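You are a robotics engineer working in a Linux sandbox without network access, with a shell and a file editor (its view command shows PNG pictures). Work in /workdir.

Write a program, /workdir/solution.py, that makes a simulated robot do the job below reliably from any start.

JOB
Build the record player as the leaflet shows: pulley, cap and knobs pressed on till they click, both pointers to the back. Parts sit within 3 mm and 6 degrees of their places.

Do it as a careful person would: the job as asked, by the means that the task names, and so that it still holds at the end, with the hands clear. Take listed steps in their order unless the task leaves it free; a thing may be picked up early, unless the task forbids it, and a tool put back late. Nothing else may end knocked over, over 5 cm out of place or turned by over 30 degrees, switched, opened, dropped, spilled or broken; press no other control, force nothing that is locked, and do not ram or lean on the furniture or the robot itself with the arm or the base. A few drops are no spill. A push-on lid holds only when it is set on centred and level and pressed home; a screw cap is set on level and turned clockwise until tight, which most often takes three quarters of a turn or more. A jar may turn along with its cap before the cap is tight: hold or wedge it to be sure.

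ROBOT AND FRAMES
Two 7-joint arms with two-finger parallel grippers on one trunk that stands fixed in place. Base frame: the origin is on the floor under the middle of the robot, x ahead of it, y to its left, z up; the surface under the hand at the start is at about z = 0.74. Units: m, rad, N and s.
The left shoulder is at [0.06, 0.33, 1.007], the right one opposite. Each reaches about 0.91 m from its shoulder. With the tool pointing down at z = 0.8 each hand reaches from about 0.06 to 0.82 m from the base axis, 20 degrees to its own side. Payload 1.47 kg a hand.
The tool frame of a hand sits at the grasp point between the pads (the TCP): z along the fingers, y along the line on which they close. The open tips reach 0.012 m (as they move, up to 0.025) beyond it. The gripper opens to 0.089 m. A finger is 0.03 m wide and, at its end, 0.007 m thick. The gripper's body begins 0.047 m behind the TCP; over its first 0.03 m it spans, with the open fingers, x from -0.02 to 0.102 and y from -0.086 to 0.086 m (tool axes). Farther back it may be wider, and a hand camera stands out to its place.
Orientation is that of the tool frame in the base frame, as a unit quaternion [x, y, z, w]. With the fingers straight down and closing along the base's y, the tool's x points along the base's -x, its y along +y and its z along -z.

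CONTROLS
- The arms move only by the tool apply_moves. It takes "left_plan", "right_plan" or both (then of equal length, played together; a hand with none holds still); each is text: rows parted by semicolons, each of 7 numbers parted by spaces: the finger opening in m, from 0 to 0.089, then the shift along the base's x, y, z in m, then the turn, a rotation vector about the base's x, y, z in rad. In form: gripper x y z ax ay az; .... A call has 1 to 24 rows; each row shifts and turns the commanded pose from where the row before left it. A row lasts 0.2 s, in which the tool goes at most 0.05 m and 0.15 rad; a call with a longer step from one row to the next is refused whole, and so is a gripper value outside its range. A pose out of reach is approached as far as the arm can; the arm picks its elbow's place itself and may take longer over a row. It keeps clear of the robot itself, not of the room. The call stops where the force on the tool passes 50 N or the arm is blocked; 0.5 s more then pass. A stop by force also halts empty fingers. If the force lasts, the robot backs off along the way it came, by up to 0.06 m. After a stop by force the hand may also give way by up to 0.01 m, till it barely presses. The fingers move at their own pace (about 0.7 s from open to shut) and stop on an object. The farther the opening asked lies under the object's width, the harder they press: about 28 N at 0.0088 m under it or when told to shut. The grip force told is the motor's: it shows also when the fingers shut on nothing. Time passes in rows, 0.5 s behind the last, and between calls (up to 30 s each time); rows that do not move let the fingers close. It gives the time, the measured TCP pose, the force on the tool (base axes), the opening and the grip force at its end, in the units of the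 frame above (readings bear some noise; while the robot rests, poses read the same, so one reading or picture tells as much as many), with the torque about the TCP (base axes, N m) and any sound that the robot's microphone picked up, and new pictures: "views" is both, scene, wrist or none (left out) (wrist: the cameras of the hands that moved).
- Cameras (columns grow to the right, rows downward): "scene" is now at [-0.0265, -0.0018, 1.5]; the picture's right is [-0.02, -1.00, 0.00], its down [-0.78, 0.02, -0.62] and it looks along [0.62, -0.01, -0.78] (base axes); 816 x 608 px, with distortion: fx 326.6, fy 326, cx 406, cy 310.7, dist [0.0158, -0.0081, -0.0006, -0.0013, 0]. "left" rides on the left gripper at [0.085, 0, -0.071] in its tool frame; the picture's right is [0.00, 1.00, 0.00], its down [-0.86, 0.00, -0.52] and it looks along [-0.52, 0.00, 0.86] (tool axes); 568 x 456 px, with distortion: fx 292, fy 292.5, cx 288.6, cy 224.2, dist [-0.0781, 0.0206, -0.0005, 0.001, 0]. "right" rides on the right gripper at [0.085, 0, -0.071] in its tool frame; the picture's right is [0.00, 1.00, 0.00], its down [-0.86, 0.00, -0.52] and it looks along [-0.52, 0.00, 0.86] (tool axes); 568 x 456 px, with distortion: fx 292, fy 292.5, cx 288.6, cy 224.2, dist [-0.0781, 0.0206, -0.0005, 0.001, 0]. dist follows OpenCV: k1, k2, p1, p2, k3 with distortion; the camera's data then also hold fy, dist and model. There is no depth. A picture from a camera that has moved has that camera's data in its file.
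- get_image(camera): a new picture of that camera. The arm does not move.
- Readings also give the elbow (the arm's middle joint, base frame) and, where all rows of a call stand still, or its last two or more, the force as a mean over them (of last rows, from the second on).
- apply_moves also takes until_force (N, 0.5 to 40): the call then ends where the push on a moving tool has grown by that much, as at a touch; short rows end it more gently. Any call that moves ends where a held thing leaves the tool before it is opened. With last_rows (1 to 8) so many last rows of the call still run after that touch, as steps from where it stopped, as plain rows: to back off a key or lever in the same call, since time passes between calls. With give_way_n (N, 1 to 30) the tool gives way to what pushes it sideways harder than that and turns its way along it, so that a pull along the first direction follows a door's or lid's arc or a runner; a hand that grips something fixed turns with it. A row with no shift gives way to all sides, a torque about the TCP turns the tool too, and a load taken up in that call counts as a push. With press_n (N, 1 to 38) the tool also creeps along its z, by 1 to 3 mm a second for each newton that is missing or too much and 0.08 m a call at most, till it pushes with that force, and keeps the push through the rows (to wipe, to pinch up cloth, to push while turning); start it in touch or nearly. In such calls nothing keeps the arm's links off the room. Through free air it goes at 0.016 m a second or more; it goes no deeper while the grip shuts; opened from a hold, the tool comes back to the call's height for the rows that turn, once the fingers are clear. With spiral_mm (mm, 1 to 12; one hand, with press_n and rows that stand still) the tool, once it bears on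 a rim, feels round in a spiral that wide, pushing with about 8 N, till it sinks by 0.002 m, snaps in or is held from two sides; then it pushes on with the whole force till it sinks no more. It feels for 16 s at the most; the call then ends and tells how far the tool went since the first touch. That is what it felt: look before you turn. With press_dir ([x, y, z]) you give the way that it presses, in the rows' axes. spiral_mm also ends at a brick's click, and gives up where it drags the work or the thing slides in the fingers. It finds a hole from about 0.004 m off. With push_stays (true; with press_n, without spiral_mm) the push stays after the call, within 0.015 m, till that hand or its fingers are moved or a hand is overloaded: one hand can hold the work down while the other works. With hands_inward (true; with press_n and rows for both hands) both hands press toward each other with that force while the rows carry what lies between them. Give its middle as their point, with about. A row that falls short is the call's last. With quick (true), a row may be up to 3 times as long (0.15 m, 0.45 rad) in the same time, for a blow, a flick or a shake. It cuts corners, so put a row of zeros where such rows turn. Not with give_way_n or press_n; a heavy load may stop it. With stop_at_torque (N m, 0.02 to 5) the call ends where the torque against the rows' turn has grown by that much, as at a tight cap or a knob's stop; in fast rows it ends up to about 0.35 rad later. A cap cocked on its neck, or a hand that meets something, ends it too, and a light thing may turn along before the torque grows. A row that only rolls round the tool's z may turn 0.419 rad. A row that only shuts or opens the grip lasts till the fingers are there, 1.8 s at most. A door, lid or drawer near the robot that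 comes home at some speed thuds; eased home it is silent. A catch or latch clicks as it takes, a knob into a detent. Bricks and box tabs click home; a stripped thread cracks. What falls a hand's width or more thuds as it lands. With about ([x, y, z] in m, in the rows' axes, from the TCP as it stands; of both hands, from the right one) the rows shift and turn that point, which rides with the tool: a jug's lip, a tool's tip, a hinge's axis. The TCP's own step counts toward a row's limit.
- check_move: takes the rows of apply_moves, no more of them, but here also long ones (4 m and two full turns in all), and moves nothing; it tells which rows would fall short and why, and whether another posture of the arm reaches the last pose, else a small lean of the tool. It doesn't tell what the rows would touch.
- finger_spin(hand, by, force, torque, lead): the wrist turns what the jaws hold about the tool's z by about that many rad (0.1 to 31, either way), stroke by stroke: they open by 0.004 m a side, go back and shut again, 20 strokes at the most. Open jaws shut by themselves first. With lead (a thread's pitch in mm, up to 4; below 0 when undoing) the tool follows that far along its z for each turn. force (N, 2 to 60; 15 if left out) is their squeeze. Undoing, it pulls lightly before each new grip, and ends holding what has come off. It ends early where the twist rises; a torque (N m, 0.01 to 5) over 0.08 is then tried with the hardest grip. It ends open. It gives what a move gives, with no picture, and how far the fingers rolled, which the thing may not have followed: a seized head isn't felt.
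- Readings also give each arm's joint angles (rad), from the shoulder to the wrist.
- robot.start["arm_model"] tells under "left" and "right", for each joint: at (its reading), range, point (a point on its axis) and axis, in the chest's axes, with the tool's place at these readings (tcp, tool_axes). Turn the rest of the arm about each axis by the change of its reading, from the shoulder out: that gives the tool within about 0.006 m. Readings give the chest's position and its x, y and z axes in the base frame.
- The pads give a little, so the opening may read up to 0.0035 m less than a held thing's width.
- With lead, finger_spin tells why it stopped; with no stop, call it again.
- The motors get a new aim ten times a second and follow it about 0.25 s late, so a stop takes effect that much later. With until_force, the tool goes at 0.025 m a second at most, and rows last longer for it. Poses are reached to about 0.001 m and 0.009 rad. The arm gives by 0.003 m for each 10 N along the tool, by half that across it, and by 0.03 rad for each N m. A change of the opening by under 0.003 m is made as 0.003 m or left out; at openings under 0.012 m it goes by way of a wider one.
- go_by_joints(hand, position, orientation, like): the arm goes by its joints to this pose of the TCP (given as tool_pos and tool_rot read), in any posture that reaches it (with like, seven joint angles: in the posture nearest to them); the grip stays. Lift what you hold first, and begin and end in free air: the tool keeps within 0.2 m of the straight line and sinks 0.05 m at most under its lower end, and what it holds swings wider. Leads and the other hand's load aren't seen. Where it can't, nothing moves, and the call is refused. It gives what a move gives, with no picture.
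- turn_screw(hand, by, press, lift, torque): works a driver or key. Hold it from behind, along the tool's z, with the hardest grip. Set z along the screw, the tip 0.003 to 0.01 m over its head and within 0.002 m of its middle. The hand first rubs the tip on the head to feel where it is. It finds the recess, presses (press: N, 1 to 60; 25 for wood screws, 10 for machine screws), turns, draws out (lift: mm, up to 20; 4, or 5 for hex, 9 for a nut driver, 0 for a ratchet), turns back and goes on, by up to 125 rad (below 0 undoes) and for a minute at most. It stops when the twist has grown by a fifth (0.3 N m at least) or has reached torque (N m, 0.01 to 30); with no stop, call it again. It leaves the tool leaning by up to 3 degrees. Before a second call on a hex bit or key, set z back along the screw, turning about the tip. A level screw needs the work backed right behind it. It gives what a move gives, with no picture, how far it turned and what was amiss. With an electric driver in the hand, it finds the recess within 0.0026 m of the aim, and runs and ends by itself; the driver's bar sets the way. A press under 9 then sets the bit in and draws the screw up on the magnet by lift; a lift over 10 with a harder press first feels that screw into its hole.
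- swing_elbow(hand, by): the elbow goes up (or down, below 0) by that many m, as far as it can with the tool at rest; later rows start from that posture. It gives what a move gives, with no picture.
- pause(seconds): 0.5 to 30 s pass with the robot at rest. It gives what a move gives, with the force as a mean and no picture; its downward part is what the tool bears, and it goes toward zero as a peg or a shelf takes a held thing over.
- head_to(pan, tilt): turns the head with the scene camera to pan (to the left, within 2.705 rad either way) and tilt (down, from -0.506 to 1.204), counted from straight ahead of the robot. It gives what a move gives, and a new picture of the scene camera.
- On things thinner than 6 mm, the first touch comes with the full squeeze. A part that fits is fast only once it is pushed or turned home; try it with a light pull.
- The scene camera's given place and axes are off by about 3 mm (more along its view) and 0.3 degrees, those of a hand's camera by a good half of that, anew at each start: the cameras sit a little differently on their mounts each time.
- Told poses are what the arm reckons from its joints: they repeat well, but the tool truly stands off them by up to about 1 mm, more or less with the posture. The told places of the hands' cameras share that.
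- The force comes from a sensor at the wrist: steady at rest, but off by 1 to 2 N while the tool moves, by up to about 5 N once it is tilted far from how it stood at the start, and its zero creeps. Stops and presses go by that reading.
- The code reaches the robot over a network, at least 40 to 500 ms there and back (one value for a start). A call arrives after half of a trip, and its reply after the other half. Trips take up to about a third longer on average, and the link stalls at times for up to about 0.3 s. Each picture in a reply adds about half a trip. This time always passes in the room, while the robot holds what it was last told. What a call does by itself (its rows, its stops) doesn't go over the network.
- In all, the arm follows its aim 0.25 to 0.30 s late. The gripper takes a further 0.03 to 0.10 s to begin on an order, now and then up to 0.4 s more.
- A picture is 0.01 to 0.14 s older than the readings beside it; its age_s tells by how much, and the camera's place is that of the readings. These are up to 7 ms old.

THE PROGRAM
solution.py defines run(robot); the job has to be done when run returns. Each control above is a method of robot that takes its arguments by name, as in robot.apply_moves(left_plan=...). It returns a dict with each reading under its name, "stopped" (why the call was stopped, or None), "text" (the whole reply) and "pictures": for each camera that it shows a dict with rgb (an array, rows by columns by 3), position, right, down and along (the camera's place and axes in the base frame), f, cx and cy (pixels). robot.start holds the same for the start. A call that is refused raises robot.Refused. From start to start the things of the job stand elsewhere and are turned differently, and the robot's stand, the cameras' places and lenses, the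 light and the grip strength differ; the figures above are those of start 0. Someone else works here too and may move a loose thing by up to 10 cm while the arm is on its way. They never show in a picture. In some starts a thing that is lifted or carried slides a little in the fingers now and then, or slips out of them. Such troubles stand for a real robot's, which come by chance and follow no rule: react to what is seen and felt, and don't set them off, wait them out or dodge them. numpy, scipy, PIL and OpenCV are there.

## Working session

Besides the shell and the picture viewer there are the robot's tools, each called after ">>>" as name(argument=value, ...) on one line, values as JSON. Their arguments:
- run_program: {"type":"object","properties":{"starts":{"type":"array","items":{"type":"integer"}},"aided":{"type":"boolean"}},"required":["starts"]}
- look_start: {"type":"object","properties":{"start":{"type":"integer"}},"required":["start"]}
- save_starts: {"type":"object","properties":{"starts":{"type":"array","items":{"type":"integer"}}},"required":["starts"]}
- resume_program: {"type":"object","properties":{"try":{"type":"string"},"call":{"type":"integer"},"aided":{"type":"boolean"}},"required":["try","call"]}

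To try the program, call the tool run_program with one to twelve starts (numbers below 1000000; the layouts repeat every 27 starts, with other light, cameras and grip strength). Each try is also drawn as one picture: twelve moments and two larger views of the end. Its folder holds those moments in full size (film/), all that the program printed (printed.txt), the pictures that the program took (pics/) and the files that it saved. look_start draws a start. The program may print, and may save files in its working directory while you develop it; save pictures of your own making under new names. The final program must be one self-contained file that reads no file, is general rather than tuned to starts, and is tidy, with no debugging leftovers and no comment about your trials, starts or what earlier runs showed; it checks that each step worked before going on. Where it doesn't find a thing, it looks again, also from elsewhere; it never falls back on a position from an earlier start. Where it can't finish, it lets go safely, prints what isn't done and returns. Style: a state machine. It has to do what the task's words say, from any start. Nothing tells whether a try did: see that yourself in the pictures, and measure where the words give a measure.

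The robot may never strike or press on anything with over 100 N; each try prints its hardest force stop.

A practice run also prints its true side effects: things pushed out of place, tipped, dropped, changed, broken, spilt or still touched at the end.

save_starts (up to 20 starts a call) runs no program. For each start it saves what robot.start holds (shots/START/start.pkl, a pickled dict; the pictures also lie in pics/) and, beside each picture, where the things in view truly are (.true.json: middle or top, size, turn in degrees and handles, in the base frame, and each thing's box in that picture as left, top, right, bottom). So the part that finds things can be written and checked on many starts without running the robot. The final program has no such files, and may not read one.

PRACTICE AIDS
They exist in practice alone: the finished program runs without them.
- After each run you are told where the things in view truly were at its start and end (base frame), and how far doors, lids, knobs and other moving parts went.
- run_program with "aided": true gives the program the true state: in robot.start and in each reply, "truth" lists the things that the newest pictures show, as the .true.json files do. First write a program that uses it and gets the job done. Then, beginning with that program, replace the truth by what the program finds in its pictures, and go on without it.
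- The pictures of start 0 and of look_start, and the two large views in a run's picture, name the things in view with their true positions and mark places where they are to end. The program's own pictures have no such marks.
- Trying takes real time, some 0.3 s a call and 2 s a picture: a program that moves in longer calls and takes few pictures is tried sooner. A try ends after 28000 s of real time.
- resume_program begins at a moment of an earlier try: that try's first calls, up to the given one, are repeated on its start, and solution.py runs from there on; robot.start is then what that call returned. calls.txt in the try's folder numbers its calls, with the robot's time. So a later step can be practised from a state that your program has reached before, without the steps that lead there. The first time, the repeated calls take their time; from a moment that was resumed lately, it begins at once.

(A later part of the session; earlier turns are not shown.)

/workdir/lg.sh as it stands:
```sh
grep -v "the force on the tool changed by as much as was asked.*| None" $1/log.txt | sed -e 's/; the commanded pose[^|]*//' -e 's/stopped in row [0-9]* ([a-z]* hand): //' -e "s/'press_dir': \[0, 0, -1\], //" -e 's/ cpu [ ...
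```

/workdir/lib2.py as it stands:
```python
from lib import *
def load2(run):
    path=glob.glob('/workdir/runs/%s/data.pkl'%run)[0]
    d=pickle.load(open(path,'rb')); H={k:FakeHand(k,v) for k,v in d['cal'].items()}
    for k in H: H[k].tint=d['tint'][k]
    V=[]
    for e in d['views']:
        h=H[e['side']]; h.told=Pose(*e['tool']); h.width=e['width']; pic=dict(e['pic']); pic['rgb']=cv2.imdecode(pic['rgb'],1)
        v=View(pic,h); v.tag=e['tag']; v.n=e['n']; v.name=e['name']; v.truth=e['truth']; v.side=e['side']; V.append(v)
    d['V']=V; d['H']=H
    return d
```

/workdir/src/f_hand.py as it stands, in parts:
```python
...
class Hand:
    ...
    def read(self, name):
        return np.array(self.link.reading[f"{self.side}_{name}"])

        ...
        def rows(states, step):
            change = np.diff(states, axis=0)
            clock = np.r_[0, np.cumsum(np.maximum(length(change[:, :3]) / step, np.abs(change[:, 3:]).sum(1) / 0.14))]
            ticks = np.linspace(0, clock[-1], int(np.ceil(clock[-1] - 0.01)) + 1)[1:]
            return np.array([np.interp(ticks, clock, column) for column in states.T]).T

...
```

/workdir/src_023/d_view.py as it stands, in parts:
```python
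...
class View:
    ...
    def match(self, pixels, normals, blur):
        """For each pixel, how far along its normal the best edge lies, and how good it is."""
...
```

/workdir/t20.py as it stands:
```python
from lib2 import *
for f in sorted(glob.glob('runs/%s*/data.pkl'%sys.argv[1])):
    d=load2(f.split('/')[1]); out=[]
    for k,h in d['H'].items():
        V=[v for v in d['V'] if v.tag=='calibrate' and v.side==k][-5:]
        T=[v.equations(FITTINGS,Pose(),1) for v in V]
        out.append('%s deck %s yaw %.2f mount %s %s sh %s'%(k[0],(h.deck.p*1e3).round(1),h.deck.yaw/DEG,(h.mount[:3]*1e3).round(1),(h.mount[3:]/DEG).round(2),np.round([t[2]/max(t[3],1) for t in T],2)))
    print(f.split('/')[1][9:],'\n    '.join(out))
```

View /workdir/v/a.png

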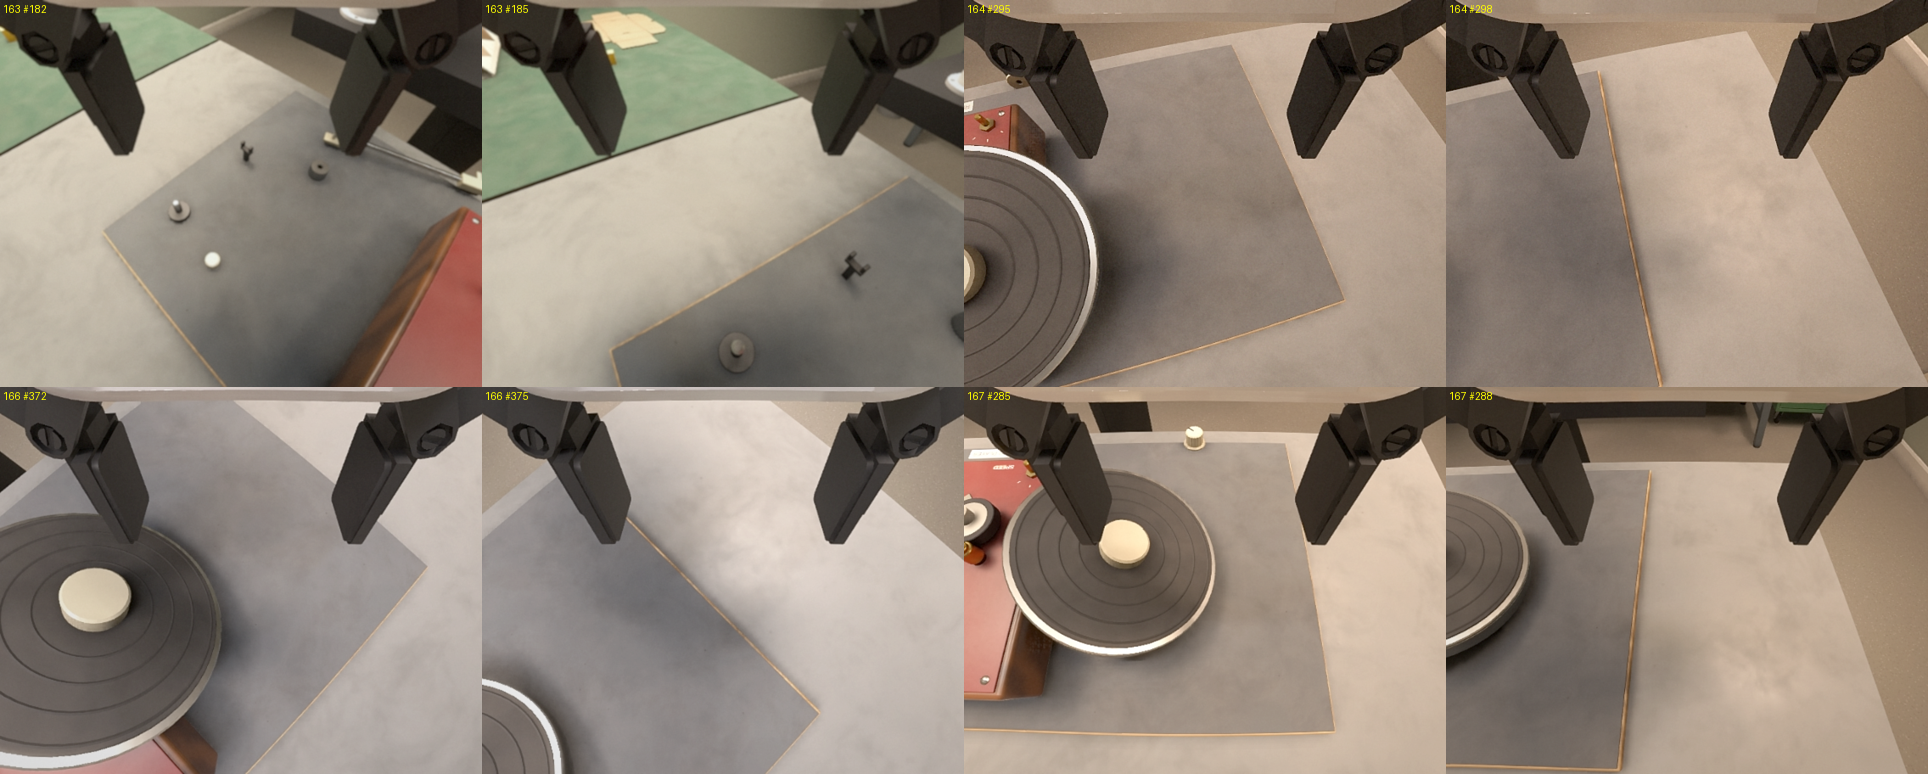

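```bash
cd /workdir; python3 - <<'E'
import glob,re,collections
C=collections.Counter(); S=collections.Counter(); runs=0; rows=[]
for f in sorted(glob.glob('runs/02[1236]_start*/log.txt')):
    L=open(f).read().split('\n'); runs+=1
    try: J={int(l.split()[0][1:]):l for l in open(f.replace('log.txt','joints.txt'))}
    except Exception: J={}
    for k,l in enumerate(L):
        m=re.match(r'#(\d+) t\d+ CARRY (.*?) (->|TROUBLE)(.*)',l)
        if m:
            C[m.group(2)]+=1
            if 'left the' in m.group(4):
                S[m.group(2)]+=1; n=int(m.group(1)); j=[x for x in range(n+1,n+5) if x in J and ' carry ' in J[x]]
                P=lambda s: np.array(eval(re.findall(r'\(([^)]*)\)',s)[0]))
                import numpy as np
                if j: rows.append((m.group(2),P(J[n]).round(),P(J[j[-1]]).round(),round(np.linalg.norm(P(J[n])[:2]-P(J[j[-1]])[:2]))))
print(runs,{k:(S[k],C[k]) for k in C})
for r in rows: print(*r)
E
bash lg.sh runs/027_start162 210 | grep -v "check:" | tac | sed '/dev drop/q' | tac | head -6; grep -A3 "dev drop" runs/027_start16[25]/log.txt | grep -c "LOCATE.*PLAN"; grep -B4 -A4 "closed to" runs/027_start162/log.txt | cut -c1-200
```

```text
33 {'pulley': (3, 69), 'idler wheel': (4, 38), 'cap': (5, 42), 'platter': (2, 33), 'pickup arm': (2, 34), 'counterweight': (2, 35), 'speed knob': (2, 32), 'volume knob': (0, 29)}
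idler wheel [-148.  -99.  -33.] [-148.  -98.    2.] 1
idler wheel [-146.  -96.  -33.] [-95. -21.  57.] 90
cap [  -3. -454.  -40.] [ -11. -211.   64.] 243
cap [ -39. -236.  -31.] [-81. -74.  74.] 167
cap [-78. -79.  28.] [-59. -21.  63.] 61
platter [ 38. 326.  -9.] [ 26. 220.  78.] 106
counterweight [ -42. -308.  -28.] [  -1. -247.   30.] 73
speed knob [-178.  299.  -32.] [-108.  161.   53.] 155
idler wheel [  29. -323.  -33.] [ -1. -96.  83.] 228
cap [  85. -206.  -31.] [  60. -146.   79.] 66
idler wheel [ 132. -444.  -40.] [  40. -123.   83.] 334
pulley [-148.  114.  -31.] [-145.  109.   37.] 6
cap [-173. -226.  -30.] [-26.  69.  64.] 330
pulley [-139. -147.  -33.] [-138. -145.   37.] 3
speed knob [-43. 208. -33.] [-54. 184.  67.] 26
counterweight [-220. -103.  -39.] [-221. -103.    1.] 1
pulley [-226.   31.  -43.] [-97. 261.   3.] 264
pickup arm [  99. -365.  -29.] [  82. -217.   57.] 149
platter [ 36. 338.  -8.] [ 33. 307.  35.] 31
pickup arm [  66. -381.  -32.] [-162.  103.   24.] 535
      #730 dev drop at (-106.6,-50.3,54.8)
#728 t980 CARRY volume knob TROUBLE carrying failed: DEV DROP
      #731 {} | None | thud, thud
#730 t984 RECOVER volume knob -> LOCATE 
#733 t987 LOCATE volume knob -> LOCATE 
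#748 t1003 LOCATE volume knob -> SURVEY 
7
#258 t376 SEAT idler wheel -> CHECK end (-0.3,0.2,-2.6) cpu 0
#264 t384 CHECK idler wheel -> LOCATE at (-22.9,84.9,6.7) tilt 0.7 yaw -0.0 merit 183 share 0.85 true-off (-0.1,-0.3,-1.6) tilt 0 yaw 99.0 cpu 1
#270 t389 LOCATE cap -> PLAN at (-156.1,44.5,-60.0) tilt 0.0 yaw -49.0 merit 44 share 0.65 true-off (0.1,0.0,0.3) tilt 0 yaw 110.0 cpu 2
#276 t395 PLAN cap -> PICK left SEAT w14 take (-15.3,0.0,-0.0) put (-15.3,-0.0,-0.0) at (-24.0,84.7,15.2) lean 0 cost 4.9 grasp (0.0,0.0,-2.9) cpu 1
#278 t395 PICK cap TROUBLE the fingers closed to 5 mm, which does not fit the cap
#288 t408 RECOVER cap -> LOCATE  cpu 0
#289 t409 LOCATE cap -> PLAN at (-146.0,-10.2,-60.0) tilt 0.0 yaw 125.9 merit 41 share 0.62 true-off (0.1,-0.2,0.3) tilt 0 yaw 133.0 cpu 3
#296 t422 PLAN cap -> PICK left SEAT w14 take (3.6,-0.0,-0.0) put (-16.4,-0.0,-0.0) at (-24.0,84.7,15.2) lean 0 cost 5.5 grasp (-0.0,-0.0,-2.9) cpu 0
#298 t422 PICK cap -> CARRY width 13.5 hover share 0.52 shift (-0.0,-0.1,0.0) cpu 0
```

```bash
cd /workdir; cat src/b_shape.py; python3 t20.py 027 | sed 's/  */ /g; s/mount.*sh/sh/'
```

```text
# ------------------------------------------------------------------ shapes

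class Shape:
    """A rigid thing made of cones and blocks, with the edges that show in a picture.

    It is described in mm and kept in m; step is the spacing of the points on its edges.
    """

    def __init__(self, step=1.5):
        self.step = step
        self.points, self.tangents = np.zeros((0, 3)), np.zeros((0, 3))
        self.frames, self.origins = np.zeros((0, 3, 3)), np.zeros((0, 3))
        self.halves, self.tapers = np.zeros((0, 3)), np.zeros((0, 2))
        self.flanks = np.zeros((0, 2))

    def _edge(self, points, tangents):
        self.points = np.vstack([self.points, points * MM])
        self.tangents = np.vstack([self.tangents, np.broadcast_to(tangents, points.shape)])

    def _solid(self, frame, origin, half, radius=1e4, slope=0.0):
        self.frames = np.vstack([self.frames, [frame]])
        self.origins = np.vstack([self.origins, np.array(origin) * MM])
        self.halves = np.vstack([self.halves, np.array(half) * MM])
        self.tapers = np.vstack([self.tapers, [radius * MM, slope]])

    def _stations(self, span, step):
        count = int(span / (step or self.step) + 0.63)
        return (np.arange(count) + 0.5) / max(count, 1)

    def ring(self, radius, z, at=(0, 0, 0), frame=np.eye(3), step=None):
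        turn = 2 * np.pi * self._stations(2 * np.pi * radius, step)
        c, s, one = np.cos(turn), np.sin(turn), np.ones(len(turn))
        self._edge(np.c_[radius * c, radius * s, z * one] @ frame.T + at, np.c_[-s, c, 0 * one] @ frame.T)
        return self

    def line(self, *corners, step=None):
        corners = np.array(corners, float)
        for a, b in zip(corners, corners[1:]):
            self._edge(a + self._stations(length(b - a), step)[:, None] * (b - a), unit(b - a))
        return self

    def cone(self, z0, z1, r0, r1=None, at=(0, 0, 0), frame=np.eye(3), rims=(0, 1), step=None):
        r1 = r0 if r1 is None else r1
        for z, r in np.array([(z0, r0), (z1, r1)])[list(rims)]:
            self.ring(r, z, at, frame, step)
        along = (self._stations(z1 - z0, step) - 0.5) * (z1 - z0) * MM
        self.flanks = np.vstack([self.flanks, np.c_[np.full(len(along), len(self.origins)), along]])
        widest = max(r0, r1)
        self._solid(frame, frame[:, 2] * (z0 + z1) / 2 + at, (widest, widest, (z1 - z0) / 2),
                    (r0 + r1) / 2, (r1 - r0) / (z1 - z0))
        return self

    def pin(self, z0, z1, radius, chamfer, at=(0, 0, 0)):
        self.cone(z0, z1 - chamfer, radius, at=at)
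        return self.cone(z1 - chamfer, z1, radius, radius - chamfer, at=at, rims=(1,))

    def block(self, xs, ys, zs, drawn=True, step=None):
        low, high = np.sort([xs, ys, zs], axis=1).T
        middle, half = (low + high) / 2, (high - low) / 2
        self._solid(np.eye(3), middle, half)
        for k in range(3 if drawn else 0):
            for signs in ((1, 1, 1), (1, 1, -1), (1, -1, 1), (1, -1, -1)):
                end = middle + np.roll(signs, k) * half
                self.line(end, end - 2 * half[k] * np.eye(3)[k], step=step)
        return self

    def _local(self, points):
        return (points - self.origins[:, None]) @ self.frames

    def hides(self, points, eye):
        """Which points lie behind this shape as seen from eye, all in the shape's frame."""
        start = self._local(points)
        way = self._local(eye[None]) - start + 1e-12
        half = self.halves[:, None] - 0.2 * MM
        a, b = (-half - start) / way, (half - start) / way
        enter, leave = np.maximum(np.minimum(a, b).max(2), 0), np.minimum(np.maximum(a, b).min(2), 1)
        r = self.tapers[:, :1] - 0.2 * MM + self.tapers[:, 1:] * start[..., 2]
        dr = self.tapers[:, 1:] * way[..., 2]
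        qa = (way[..., :2] ** 2).sum(2) - dr ** 2
        qb = (way[..., :2] * start[..., :2]).sum(2) - r * dr
        qc = (start[..., :2] ** 2).sum(2) - r ** 2
        t = np.array([enter, leave, np.clip(-qb / (qa + 1e-15), enter, leave)])
        return ((enter < leave) & (((qa * t + 2 * qb) * t + qc).min(0) < 0)).any(0)

    def outline(self, eye):
        """Points and directions of the edges that show from eye, the cones' flanks among them."""
        index, z = self.flanks[:, 0].astype(int), self.flanks[:, 1]
        frames, (radius, slope) = self.frames[index], self.tapers[index].T
        seen = self._local(eye[None])[index, 0]
        spread = np.arccos(np.clip((radius + slope * seen[:, 2]) / (length(seen[:, :2]) + 1e-9), -1, 1))
        points, tangents = [self.points], [self.tangents]
        for turn in (heading(seen) + spread, heading(seen) - spread):
            c, s, r = np.cos(turn), np.sin(turn), radius + slope * z
            points.append(np.einsum("sij,sj->si", frames, np.c_[r * c, r * s, z]) + self.origins[index])
            tangents.append(np.einsum("sij,sj->si", frames, np.c_[slope * c, slope * s, np.ones(len(z))]))
        points, tangents = np.vstack(points), np.vstack(tangents)
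        shown = ~self.hides(points, eye)
        return points[shown], tangents[shown]

    @lru_cache(maxsize=None)
    def sketch(self, direction):
        """64 points of the outline, and their directions, as seen from afar."""
        points, tangents = self.outline(np.array(direction, float))
        picked = np.linspace(0, len(points) - 1, 64).round().astype(int)
        return np.array([points[picked], tangents[picked]])

    def distance(self, points):
        """How far points, in the shape's frame, lie outside it."""
        local = self._local(points)
        over = np.abs(local) - self.halves[:, None]
        flank = length(local[..., :2]) - self.tapers[:, :1]
        side = np.maximum(length(np.maximum(over[..., :2], 0)), flank)
        outside = np.hypot(side, np.maximum(over[..., 2], 0))
        return np.where(outside > 0, outside, np.maximum(over.max(2), flank)).min(0)

    @lru_cache(maxsize=None)
    def skins(self, step):
        """For each solid, points all over its surface, at most step apart."""
        def span(half):
            return np.linspace(-half, half, int(np.ceil(2 * half / step)) + 1)

        skins = []
        for frame, origin, half, (radius, slope) in zip(self.frames, self.origins, self.halves, self.tapers):
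            if radius > 1:
                faces = [np.c_[*combinations(*[(-h, h) if i == k else span(h) for i, h in enumerate(half)])]
                         for k in range(3)]
            else:
                turn, z = combinations(span(np.pi * half[0]) / half[0], span(half[2]))
                ends = np.c_[*combinations(span(half[0]), span(half[1]), (-half[2], half[2]))]
                r = radius + slope * z
                faces = [np.c_[r * np.cos(turn), r * np.sin(turn), z],
                         ends[length(ends[:, :2]) < radius + slope * ends[:, 2]]]
            skins.append(np.unique(np.vstack(faces), axis=0) @ frame.T + origin)
        return skins

    def skin(self, step):
        return np.vstack(self.skins(step))
162 l deck [626.9 25.3 810.9] yaw -0.04 sh [0.63 0.65 0.7 0.58 0.64]
 r deck [627.1 25.3 811. ] yaw -0.14 sh [0.68 0.63 0.69 0.62 0.72]
163 l deck [627.5 125.2 810.7] yaw 0.02 sh [0.73 0.66 0.77 0.68 0.65]
 r deck [626.9 125.1 811.1] yaw -0.11 sh [0.65 0.5 0.62 0.51 0.71]
164 l deck [676.9 75.3 810.6] yaw 0.03 sh [0.73 0.68 0.77 0.65 0.72]
 r deck [677.4 75.2 810.5] yaw -0.19 sh [0.73 0.61 0.73 0.64 0.76]
165 l deck [676.9 25.1 811.2] yaw 0.02 sh [0.73 0.7 0.75 0.65 0.71]
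 r deck [677.1 25.1 810.9] yaw -0.08 sh [0.66 0.59 0.7 0.59 0.67]
166 l deck [627.1 -24.6 811.1] yaw 0.02 sh [0.73 0.78 0.77 0.68 0.69]
 r deck [627.2 -25.1 810.8] yaw -0.10 sh [0.69 0.64 0.71 0.65 0.73]
167 l deck [677.2 -24.4 810.9] yaw 0.25 sh [0.71 0.71 0.75 0.66 0.76]
 r deck [677.5 -24.9 811.4] yaw 0.01 sh [0.67 0.6 0.65 0.62 0.67]
```

```bash
cd /workdir && wc -l src/*.py dev_log.py && cat src/a_geom.py src/b_shape.py src/c_models.py
```

```text
  125 src/a_geom.py
  139 src/b_shape.py
  140 src/c_models.py
  270 src/d_view.py
   53 src/e_relief.py
  200 src/f_hand.py
  230 src/g_find.py
  226 src/h_plan.py
  101 src/k_cell.py
   87 src/m_bench.py
  346 src/z_main.py
   64 dev_log.py
 1981 total
"""Builds the record player of the leaflet, by sight and touch.

All places are kept in the frame of the deck: its origin is the middle of the plinth's top,
x points to the back and z up. Each hand learns where that frame lies, and how its camera is
mounted, from pictures of the plinth. Parts are found by fitting their known shapes to the
edges in the pictures. The state machine at the end of the file takes the leaflet's steps in
order and checks each of them.
"""
from collections import Counter
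from enum import Enum
from functools import cached_property, lru_cache

import cv2
import numpy as np
from scipy.spatial.transform import Rotation

MM = 0.001
DEG = np.pi / 180
X, Y, Z = np.eye(3)


# ---------------------------------------------------------------- geometry

def length(v):
    return np.linalg.norm(v, axis=-1)


def unit(v):
    return v / np.maximum(length(v), 1e-12)[..., None]


def rot(vector):
    return Rotation.from_rotvec(vector).as_matrix()


def rotvec(matrix):
    return Rotation.from_matrix(matrix).as_rotvec()


def yawed(angle):
    return rot(np.multiply.outer(angle, Z))


def heading(v):
    return np.arctan2(v[..., 1], v[..., 0])


def wrap(angle):
    return (angle + np.pi) % (2 * np.pi) - np.pi


def angle_between(a, b):
    return np.arccos(np.clip((unit(a) * unit(b)).sum(-1), -1, 1))


def combinations(*lists):
    """Every combination of the lists' values, as one flat array for each list."""
    return [grid.ravel() for grid in np.meshgrid(*lists, indexing="ij")]


def tool_turn(azimuth, pitch=0.0, roll=0.0):
    """Fingers down and camera side towards azimuth; pitch lifts that side, roll lifts one finger."""
    angles = np.stack(np.broadcast_arrays(azimuth, roll + np.pi, pitch), -1)
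    return Rotation.from_euler("ZXY", angles).as_matrix()


def tool_angles(R):
    """Azimuth, pitch and roll of a tool orientation."""
    return (np.arctan2(R[..., 0, 1], -R[..., 1, 1]), np.arctan2(R[..., 2, 0], -R[..., 2, 2]),
            -np.arcsin(np.clip(R[..., 2, 1], -1, 1)))


class Pose:
    """A frame, or a batch of frames."""

    def __init__(self, R=np.eye(3), p=np.zeros(3)):
        R, p = np.asarray(R, float), np.asarray(p, float)
        batch = np.broadcast_shapes(R.shape[:-2], p.shape[:-1])
        self.R, self.p = np.broadcast_to(R, batch + (3, 3)), np.broadcast_to(p, batch + (3,))

    def __matmul__(self, other):
        return Pose(self.R @ other.R, (self.R @ other.p[..., None])[..., 0] + self.p)

    def __call__(self, points):
        if np.ndim(points) == 1:
            return self.R @ points + self.p
        return points @ np.swapaxes(self.R, -1, -2) + self.p[..., None, :]

    def __getitem__(self, index):
        return Pose(self.R[index], self.p[index])

    def __len__(self):
        return len(self.p)

    @staticmethod
    def join(poses):
        return Pose(np.concatenate([pose.R.reshape(-1, 3, 3) for pose in poses]),
                    np.concatenate([pose.p.reshape(-1, 3) for pose in poses]))

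    @property
    def inv(self):
        back = np.swapaxes(self.R, -1, -2)
        return Pose(back, -(back @ self.p[..., None])[..., 0])

    @property
    def axis(self):
        return self.R[..., 2]

    @property
    def yaw(self):
        return heading(self.R[..., 0])

    @property
    def tilt(self):
        return angle_between(self.axis, Z)

    def moved(self, shift, turn=None):
        return Pose(self.R if turn is None else rot(turn) @ self.R, self.p + shift)

    def raised(self, height):
        return self.moved(np.multiply.outer(height, Z))

    def minus(self, other):
        """The shift and the turn that take the other pose to this one."""
        return np.concatenate([self.p - other.p, rotvec(self.R @ other.inv.R)], -1)


# ------------------------------------------------------------------ shapes

class Shape:
    """A rigid thing made of cones and blocks, with the edges that show in a picture.

    It is described in mm and kept in m; step is the spacing of the points on its edges.
    """

    def __init__(self, step=1.5):
        self.step = step
        self.points, self.tangents = np.zeros((0, 3)), np.zeros((0, 3))
        self.frames, self.origins = np.zeros((0, 3, 3)), np.zeros((0, 3))
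        self.halves, self.tapers = np.zeros((0, 3)), np.zeros((0, 2))
        self.flanks = np.zeros((0, 2))

    def _edge(self, points, tangents):
        self.points = np.vstack([self.points, points * MM])
        self.tangents = np.vstack([self.tangents, np.broadcast_to(tangents, points.shape)])

    def _solid(self, frame, origin, half, radius=1e4, slope=0.0):
        self.frames = np.vstack([self.frames, [frame]])
        self.origins = np.vstack([self.origins, np.array(origin) * MM])
        self.halves = np.vstack([self.halves, np.array(half) * MM])
        self.tapers = np.vstack([self.tapers, [radius * MM, slope]])

    def _stations(self, span, step):
        count = int(span / (step or self.step) + 0.63)
        return (np.arange(count) + 0.5) / max(count, 1)

    def ring(self, radius, z, at=(0, 0, 0), frame=np.eye(3), step=None):
        turn = 2 * np.pi * self._stations(2 * np.pi * radius, step)
        c, s, one = np.cos(turn), np.sin(turn), np.ones(len(turn))
        self._edge(np.c_[radius * c, radius * s, z * one] @ frame.T + at, np.c_[-s, c, 0 * one] @ frame.T)
        return self

    def line(self, *corners, step=None):
        corners = np.array(corners, float)
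        for a, b in zip(corners, corners[1:]):
            self._edge(a + self._stations(length(b - a), step)[:, None] * (b - a), unit(b - a))
        return self

    def cone(self, z0, z1, r0, r1=None, at=(0, 0, 0), frame=np.eye(3), rims=(0, 1), step=None):
        r1 = r0 if r1 is None else r1
        for z, r in np.array([(z0, r0), (z1, r1)])[list(rims)]:
            self.ring(r, z, at, frame, step)
        along = (self._stations(z1 - z0, step) - 0.5) * (z1 - z0) * MM
        self.flanks = np.vstack([self.flanks, np.c_[np.full(len(along), len(self.origins)), along]])
        widest = max(r0, r1)
        self._solid(frame, frame[:, 2] * (z0 + z1) / 2 + at, (widest, widest, (z1 - z0) / 2),
                    (r0 + r1) / 2, (r1 - r0) / (z1 - z0))
        return self

    def pin(self, z0, z1, radius, chamfer, at=(0, 0, 0)):
        self.cone(z0, z1 - chamfer, radius, at=at)
        return self.cone(z1 - chamfer, z1, radius, radius - chamfer, at=at, rims=(1,))

    def block(self, xs, ys, zs, drawn=True, step=None):
        low, high = np.sort([xs, ys, zs], axis=1).T
        middle, half = (low + high) / 2, (high - low) / 2
        self._solid(np.eye(3), middle, half)
        for k in range(3 if drawn else 0):
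            for signs in ((1, 1, 1), (1, 1, -1), (1, -1, 1), (1, -1, -1)):
                end = middle + np.roll(signs, k) * half
                self.line(end, end - 2 * half[k] * np.eye(3)[k], step=step)
        return self

    def _local(self, points):
        return (points - self.origins[:, None]) @ self.frames

    def hides(self, points, eye):
        """Which points lie behind this shape as seen from eye, all in the shape's frame."""
        start = self._local(points)
        way = self._local(eye[None]) - start + 1e-12
        half = self.halves[:, None] - 0.2 * MM
        a, b = (-half - start) / way, (half - start) / way
        enter, leave = np.maximum(np.minimum(a, b).max(2), 0), np.minimum(np.maximum(a, b).min(2), 1)
        r = self.tapers[:, :1] - 0.2 * MM + self.tapers[:, 1:] * start[..., 2]
        dr = self.tapers[:, 1:] * way[..., 2]
        qa = (way[..., :2] ** 2).sum(2) - dr ** 2
        qb = (way[..., :2] * start[..., :2]).sum(2) - r * dr
        qc = (start[..., :2] ** 2).sum(2) - r ** 2
        t = np.array([enter, leave, np.clip(-qb / (qa + 1e-15), enter, leave)])
        return ((enter < leave) & (((qa * t + 2 * qb) * t + qc).min(0) < 0)).any(0)

    def outline(self, eye):
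        """Points and directions of the edges that show from eye, the cones' flanks among them."""
        index, z = self.flanks[:, 0].astype(int), self.flanks[:, 1]
        frames, (radius, slope) = self.frames[index], self.tapers[index].T
        seen = self._local(eye[None])[index, 0]
        spread = np.arccos(np.clip((radius + slope * seen[:, 2]) / (length(seen[:, :2]) + 1e-9), -1, 1))
        points, tangents = [self.points], [self.tangents]
        for turn in (heading(seen) + spread, heading(seen) - spread):
            c, s, r = np.cos(turn), np.sin(turn), radius + slope * z
            points.append(np.einsum("sij,sj->si", frames, np.c_[r * c, r * s, z]) + self.origins[index])
            tangents.append(np.einsum("sij,sj->si", frames, np.c_[slope * c, slope * s, np.ones(len(z))]))
        points, tangents = np.vstack(points), np.vstack(tangents)
        shown = ~self.hides(points, eye)
        return points[shown], tangents[shown]

    @lru_cache(maxsize=None)
    def sketch(self, direction):
        """64 points of the outline, and their directions, as seen from afar."""
        points, tangents = self.outline(np.array(direction, float))
        picked = np.linspace(0, len(points) - 1, 64).round().astype(int)
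        return np.array([points[picked], tangents[picked]])

    def distance(self, points):
        """How far points, in the shape's frame, lie outside it."""
        local = self._local(points)
        over = np.abs(local) - self.halves[:, None]
        flank = length(local[..., :2]) - self.tapers[:, :1]
        side = np.maximum(length(np.maximum(over[..., :2], 0)), flank)
        outside = np.hypot(side, np.maximum(over[..., 2], 0))
        return np.where(outside > 0, outside, np.maximum(over.max(2), flank)).min(0)

    @lru_cache(maxsize=None)
    def skins(self, step):
        """For each solid, points all over its surface, at most step apart."""
        def span(half):
            return np.linspace(-half, half, int(np.ceil(2 * half / step)) + 1)

        skins = []
        for frame, origin, half, (radius, slope) in zip(self.frames, self.origins, self.halves, self.tapers):
            if radius > 1:
                faces = [np.c_[*combinations(*[(-h, h) if i == k else span(h) for i, h in enumerate(half)])]
                         for k in range(3)]
            else:
                turn, z = combinations(span(np.pi * half[0]) / half[0], span(half[2]))
                ends = np.c_[*combinations(span(half[0]), span(half[1]), (-half[2], half[2]))]
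                r = radius + slope * z
                faces = [np.c_[r * np.cos(turn), r * np.sin(turn), z],
                         ends[length(ends[:, :2]) < radius + slope * ends[:, 2]]]
            skins.append(np.unique(np.vstack(faces), axis=0) @ frame.T + origin)
        return skins

    def skin(self, step):
        return np.vstack(self.skins(step))


# ------------------------------------------------- the things of the job

DECK_HEIGHT = 0.811
BOARD, TABLE, TABLE_EDGE = -60 * MM, -71 * MM, -233 * MM
MOTOR, STUD, SPINDLE = (5, 93, 0), (-24, 84.7, 0), (5, 35, 0)
PILLAR, FORK, SPEED, VOLUME = (66, -100, 0), (-39, -100, 0), (-86, 116, 0), (-86, -52, 0)
PEG = (29, 0, 9)
CORNERS = [(1, 1), (1, -1), (-1, -1), (-1, 1), (1, 1)]


def add_arm_stand(shape, y, base, top):
    """A pillar with its pin and the fork that goes with it; top is the pillar's shoulder."""
    shape.cone(base, top, 11.9, at=(PILLAR[0], y, 0)).pin(top, top + 16.5, 4, 1.4, at=(PILLAR[0], y, 0))
    xs = (FORK[0] - 3, FORK[0] + 3)
    shape.block(xs, (y - 3, y + 3), (base, top + 10), step=3).block(xs, (y - 7.8, y + 7.8), (top + 10, top + 13))
    for side in (-1, 1):
        shape.block(xs, (y + side * 5.2, y + side * 7.8), (top + 13, top + 21.7))
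    return shape


def deck_fittings():
    shape = Shape()
    shape.cone(0, 3.5, 5.9, at=MOTOR).pin(3.5, 15.8, 2, 0.8, at=MOTOR)
    shape.cone(1.8, 5.9, 4.7, at=STUD).pin(5.9, 21.9, 2.5, 0.9, at=STUD)
    shape.cone(0, 7.8, 8.8, at=SPINDLE).pin(7.8, 24.8, 5, 2, at=SPINDLE)
    for shaft in (SPEED, VOLUME):
        nut = yawed(np.arange(7) * 60 * DEG)[:, :, 0] * 7.1 + shaft
        shape.pin(2.9, 13.2, 2.9, 0.8, at=shaft).line(*(nut + 2.9 * Z))
    strap = [(25.5 * x, 5.6 * y, 1.8) for x, y in CORNERS]
    shape.line(*Pose(yawed(40 * DEG), (-39.2, 71.9, 0))(np.array(strap)), step=2.5)
    return add_arm_stand(shape, PILLAR[1], 0, 24)


FITTINGS = deck_fittings()
BOARD_STAND = add_arm_stand(Shape(), -344, -60, -54)
LABEL = Shape(1).line(*[(-187.2 + 8.3 * x, 42.3 * y, -60) for x, y in CORNERS])
BASES = Shape(4).block((-110, 110), (-140, 140), (-60, 0)).block((-200, 140), (-390, 390), (-71, -60))


class Handle:
    """A place to grip a part, in mm: the line from start to end is to lie between the pads.

    They close along the given direction, or else from any side of that line. They stay above
    floor, counted from the part's lowest point, and the tool pitches by no more than pitch.
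    """

    def __init__(self, width, start, end, closing=None, floor=0, pitch=70, cost=0):
        start, end = np.array(start) * MM, np.array(end) * MM
        self.width, self.closing, self.floor, self.pitch, self.cost = width * MM, closing, floor * MM, pitch * DEG, cost
        self.middle, self.axis, self.half = (start + end) / 2, unit(end - start), length(end - start) / 2


class Kind:
    """A kind of part. Its frame has the origin in the mouth of its bore and z along the bore.

    It goes depth mm onto its pin, may lie at these tilts, and counts as seen from the merit sure on.
    """

    def __init__(self, name, shape, handles, depth, sure, tilts=(), clicks=False, aimed=False, core=None):
        self.name, self.shape, self.handles, self.sure, self.core = name, shape, handles, sure, core or shape
        self.depth, self.tilts, self.clicks, self.aimed = depth * MM, np.array(tilts) * DEG, clicks, aimed
        self.skin = shape.skin(4 * MM if len(shape.points) > 400 else 2 * MM)
        self.height, self.radius = self.skin[:, 2].max(), shape.halves[0, 0]
        self.middle, self.centre = Z * self.height / 2, (self.skin.min(0) + self.skin.max(0)) / 2


def round_handles(radius, band, height):
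    return [Handle(2 * radius, band[0] * Z, band[1] * Z), Handle(height, 0 * Z, height * Z, closing=Z, cost=3)]


def arm_hub(tube):
    """The pickup arm's hub and tail, and its tube up to so far from the hub."""
    shape = Shape().pin(0, 25, 11, 1).block((8, 40), (-7, 7), (4.8, 8.8)).pin(8.8, 21.3, 2.5, 0.8, at=(PEG[0], 0, 0))
    return shape.cone(-tube, -10, 3.1, at=(0, 0, 18.2), frame=rot(Y * 90 * DEG), rims=(), step=2.5)


def pickup_arm():
    shape = arm_hub(128)
    shape.block((-159.6, -128), (-7.8, 7.8), (12.7, 21.7)).block((-151.8, -146.8), (-20, -7.8), (20.4, 21.9))
    return shape.block((-156, -140), (-5, 5), (7, 12.7), drawn=False)


def platter():
    shape = Shape(4).cone(0, 20.9, 84.5).cone(20.9, 22.7, 80.1, rims=(1,))
    return shape.cone(23.5, 36.2, 19.1, step=2).cone(36.2, 37.7, 19.1, 18.2, rims=(1,), step=2)


PULLEY = Kind("pulley", Shape(1).cone(0, 12, 6.5).cone(12, 15, 5, rims=(1,)).cone(15, 18, 3.8, rims=(1,)).ring(2.3, 0),
              round_handles(6.5, (0, 12), 18), depth=12, sure=27, tilts=(40, 90, 180), clicks=True)
WHEEL = Kind("idler wheel", Shape(2).cone(0.8, 9.2, 21.6).ring(16.5, 9.6).ring(3.1, 9.5),
             round_handles(21.5, (0, 9), 9), depth=16, sure=50, tilts=(15, 28))
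CAP = Kind("cap", Shape(1).pin(0.2, 9.4, 7, 0.8).ring(2.8, 0),
           round_handles(7, (0, 8.7), 9.5), depth=6.7, sure=22, tilts=(40, 90, 180), clicks=True)
PLATTER = Kind("platter", platter(), [Handle(38, 23 * Z, 37 * Z, floor=23, pitch=30)], depth=17, sure=300)
ARM = Kind("pickup arm", pickup_arm(),
           [Handle(22, 0 * Z, 24 * Z, closing=Y, pitch=45), Handle(25, 0 * Z, 25 * Z, closing=Z, pitch=45, cost=3),
            *(Handle(6.2, (x - 12, 0, 18.2), (x + 12, 0, 18.2), pitch=25, cost=-x / 20) for x in (-40, -65, -95))],
           depth=16.5, sure=80, aimed=True, core=arm_hub(40))
WEIGHT = Kind("counterweight", Shape().cone(0.5, 14.6, 10.7).ring(3.2, 0.2).ring(3.2, 14.8),
              round_handles(11, (0, 15), 15), depth=12.3, sure=21, tilts=(42, 90))
KNOB = Kind("knob", Shape().cone(0, 17, 10.8, rims=(1,)).cone(17, 18, 10.8, 9.8, rims=(1,))
            .ring(14, 1.9).ring(3.3, 0),
            round_handles(11, (0, 17), 18), depth=10.2, sure=21, tilts=(38, 90, 180), clicks=True, aimed=True)
KINDS = [PULLEY, WHEEL, CAP, PLATTER, ARM, WEIGHT, KNOB]

# The leaflet's steps: what goes on, and where its origin ends up.
STEPS = [(kind, name, Pose(p=(np.array(place) + Z * z) * MM)) for kind, name, place, z in (
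    (PULLEY, "pulley", MOTOR, 3.8), (WHEEL, "idler wheel", STUD, 6), (CAP, "cap", STUD, 15.2),
    (PLATTER, "platter", SPINDLE, 8), (ARM, "pickup arm", PILLAR, 24),
    (WEIGHT, "counterweight", np.add(PILLAR, PEG), 24),
    (KNOB, "speed knob", SPEED, 3), (KNOB, "volume knob", VOLUME, 3))]


# -------------------------------------------------------------- the gripper

OPEN = 0.089
PAD_HALF, PAD_LENGTH = 15 * MM, 38 * MM
CAMERA = Pose(rot(-31.15 * DEG * Y) @ yawed(90 * DEG), (0.085, 0, -0.071))


def tip_reach(width):
    """How far the finger tips stand out beyond the tool's origin; they swing forward as they shut."""
    return np.sqrt(0.0547 ** 2 - (0.035 - (OPEN - width) / 2) ** 2) - 0.0293


@lru_cache(maxsize=None)
def gripper(opening, width):
    """The pads and the rest of a hand, open by so much and as long as it gets when it shuts to width."""
    inner, tip = opening / 2 / MM, tip_reach(width) / MM
    pads, body = Shape(), Shape()
    for side in (-1, 1):
        pads.block((-15, 15), (side * inner, side * (inner + 7)), (tip - 11, tip), drawn=False)
        pads.block((-15, 15), (side * inner, side * (inner + 12.5)), (tip - 40, tip - 11), drawn=False)
        body.block((-12, 12), (side * (inner + 3), side * (inner + 26)), (tip - 52, tip - 30), drawn=False)
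        body.block((-16, 16), (side * (0.6 * inner + 8), side * (0.65 * inner + 58)), (-80, tip - 52), drawn=False)
    body.block((-20, 27), (-52, 52), (-77, -47), drawn=False).block((-38, 38), (-52, 52), (-150, -77), drawn=False)
    body.block((-55, -28), (-18, 18), (-120, -80), drawn=False).block((38, 110), (-25, 25), (-150, -67), drawn=False)
    return pads, body.cone(-290, -150, 46, rims=())
```

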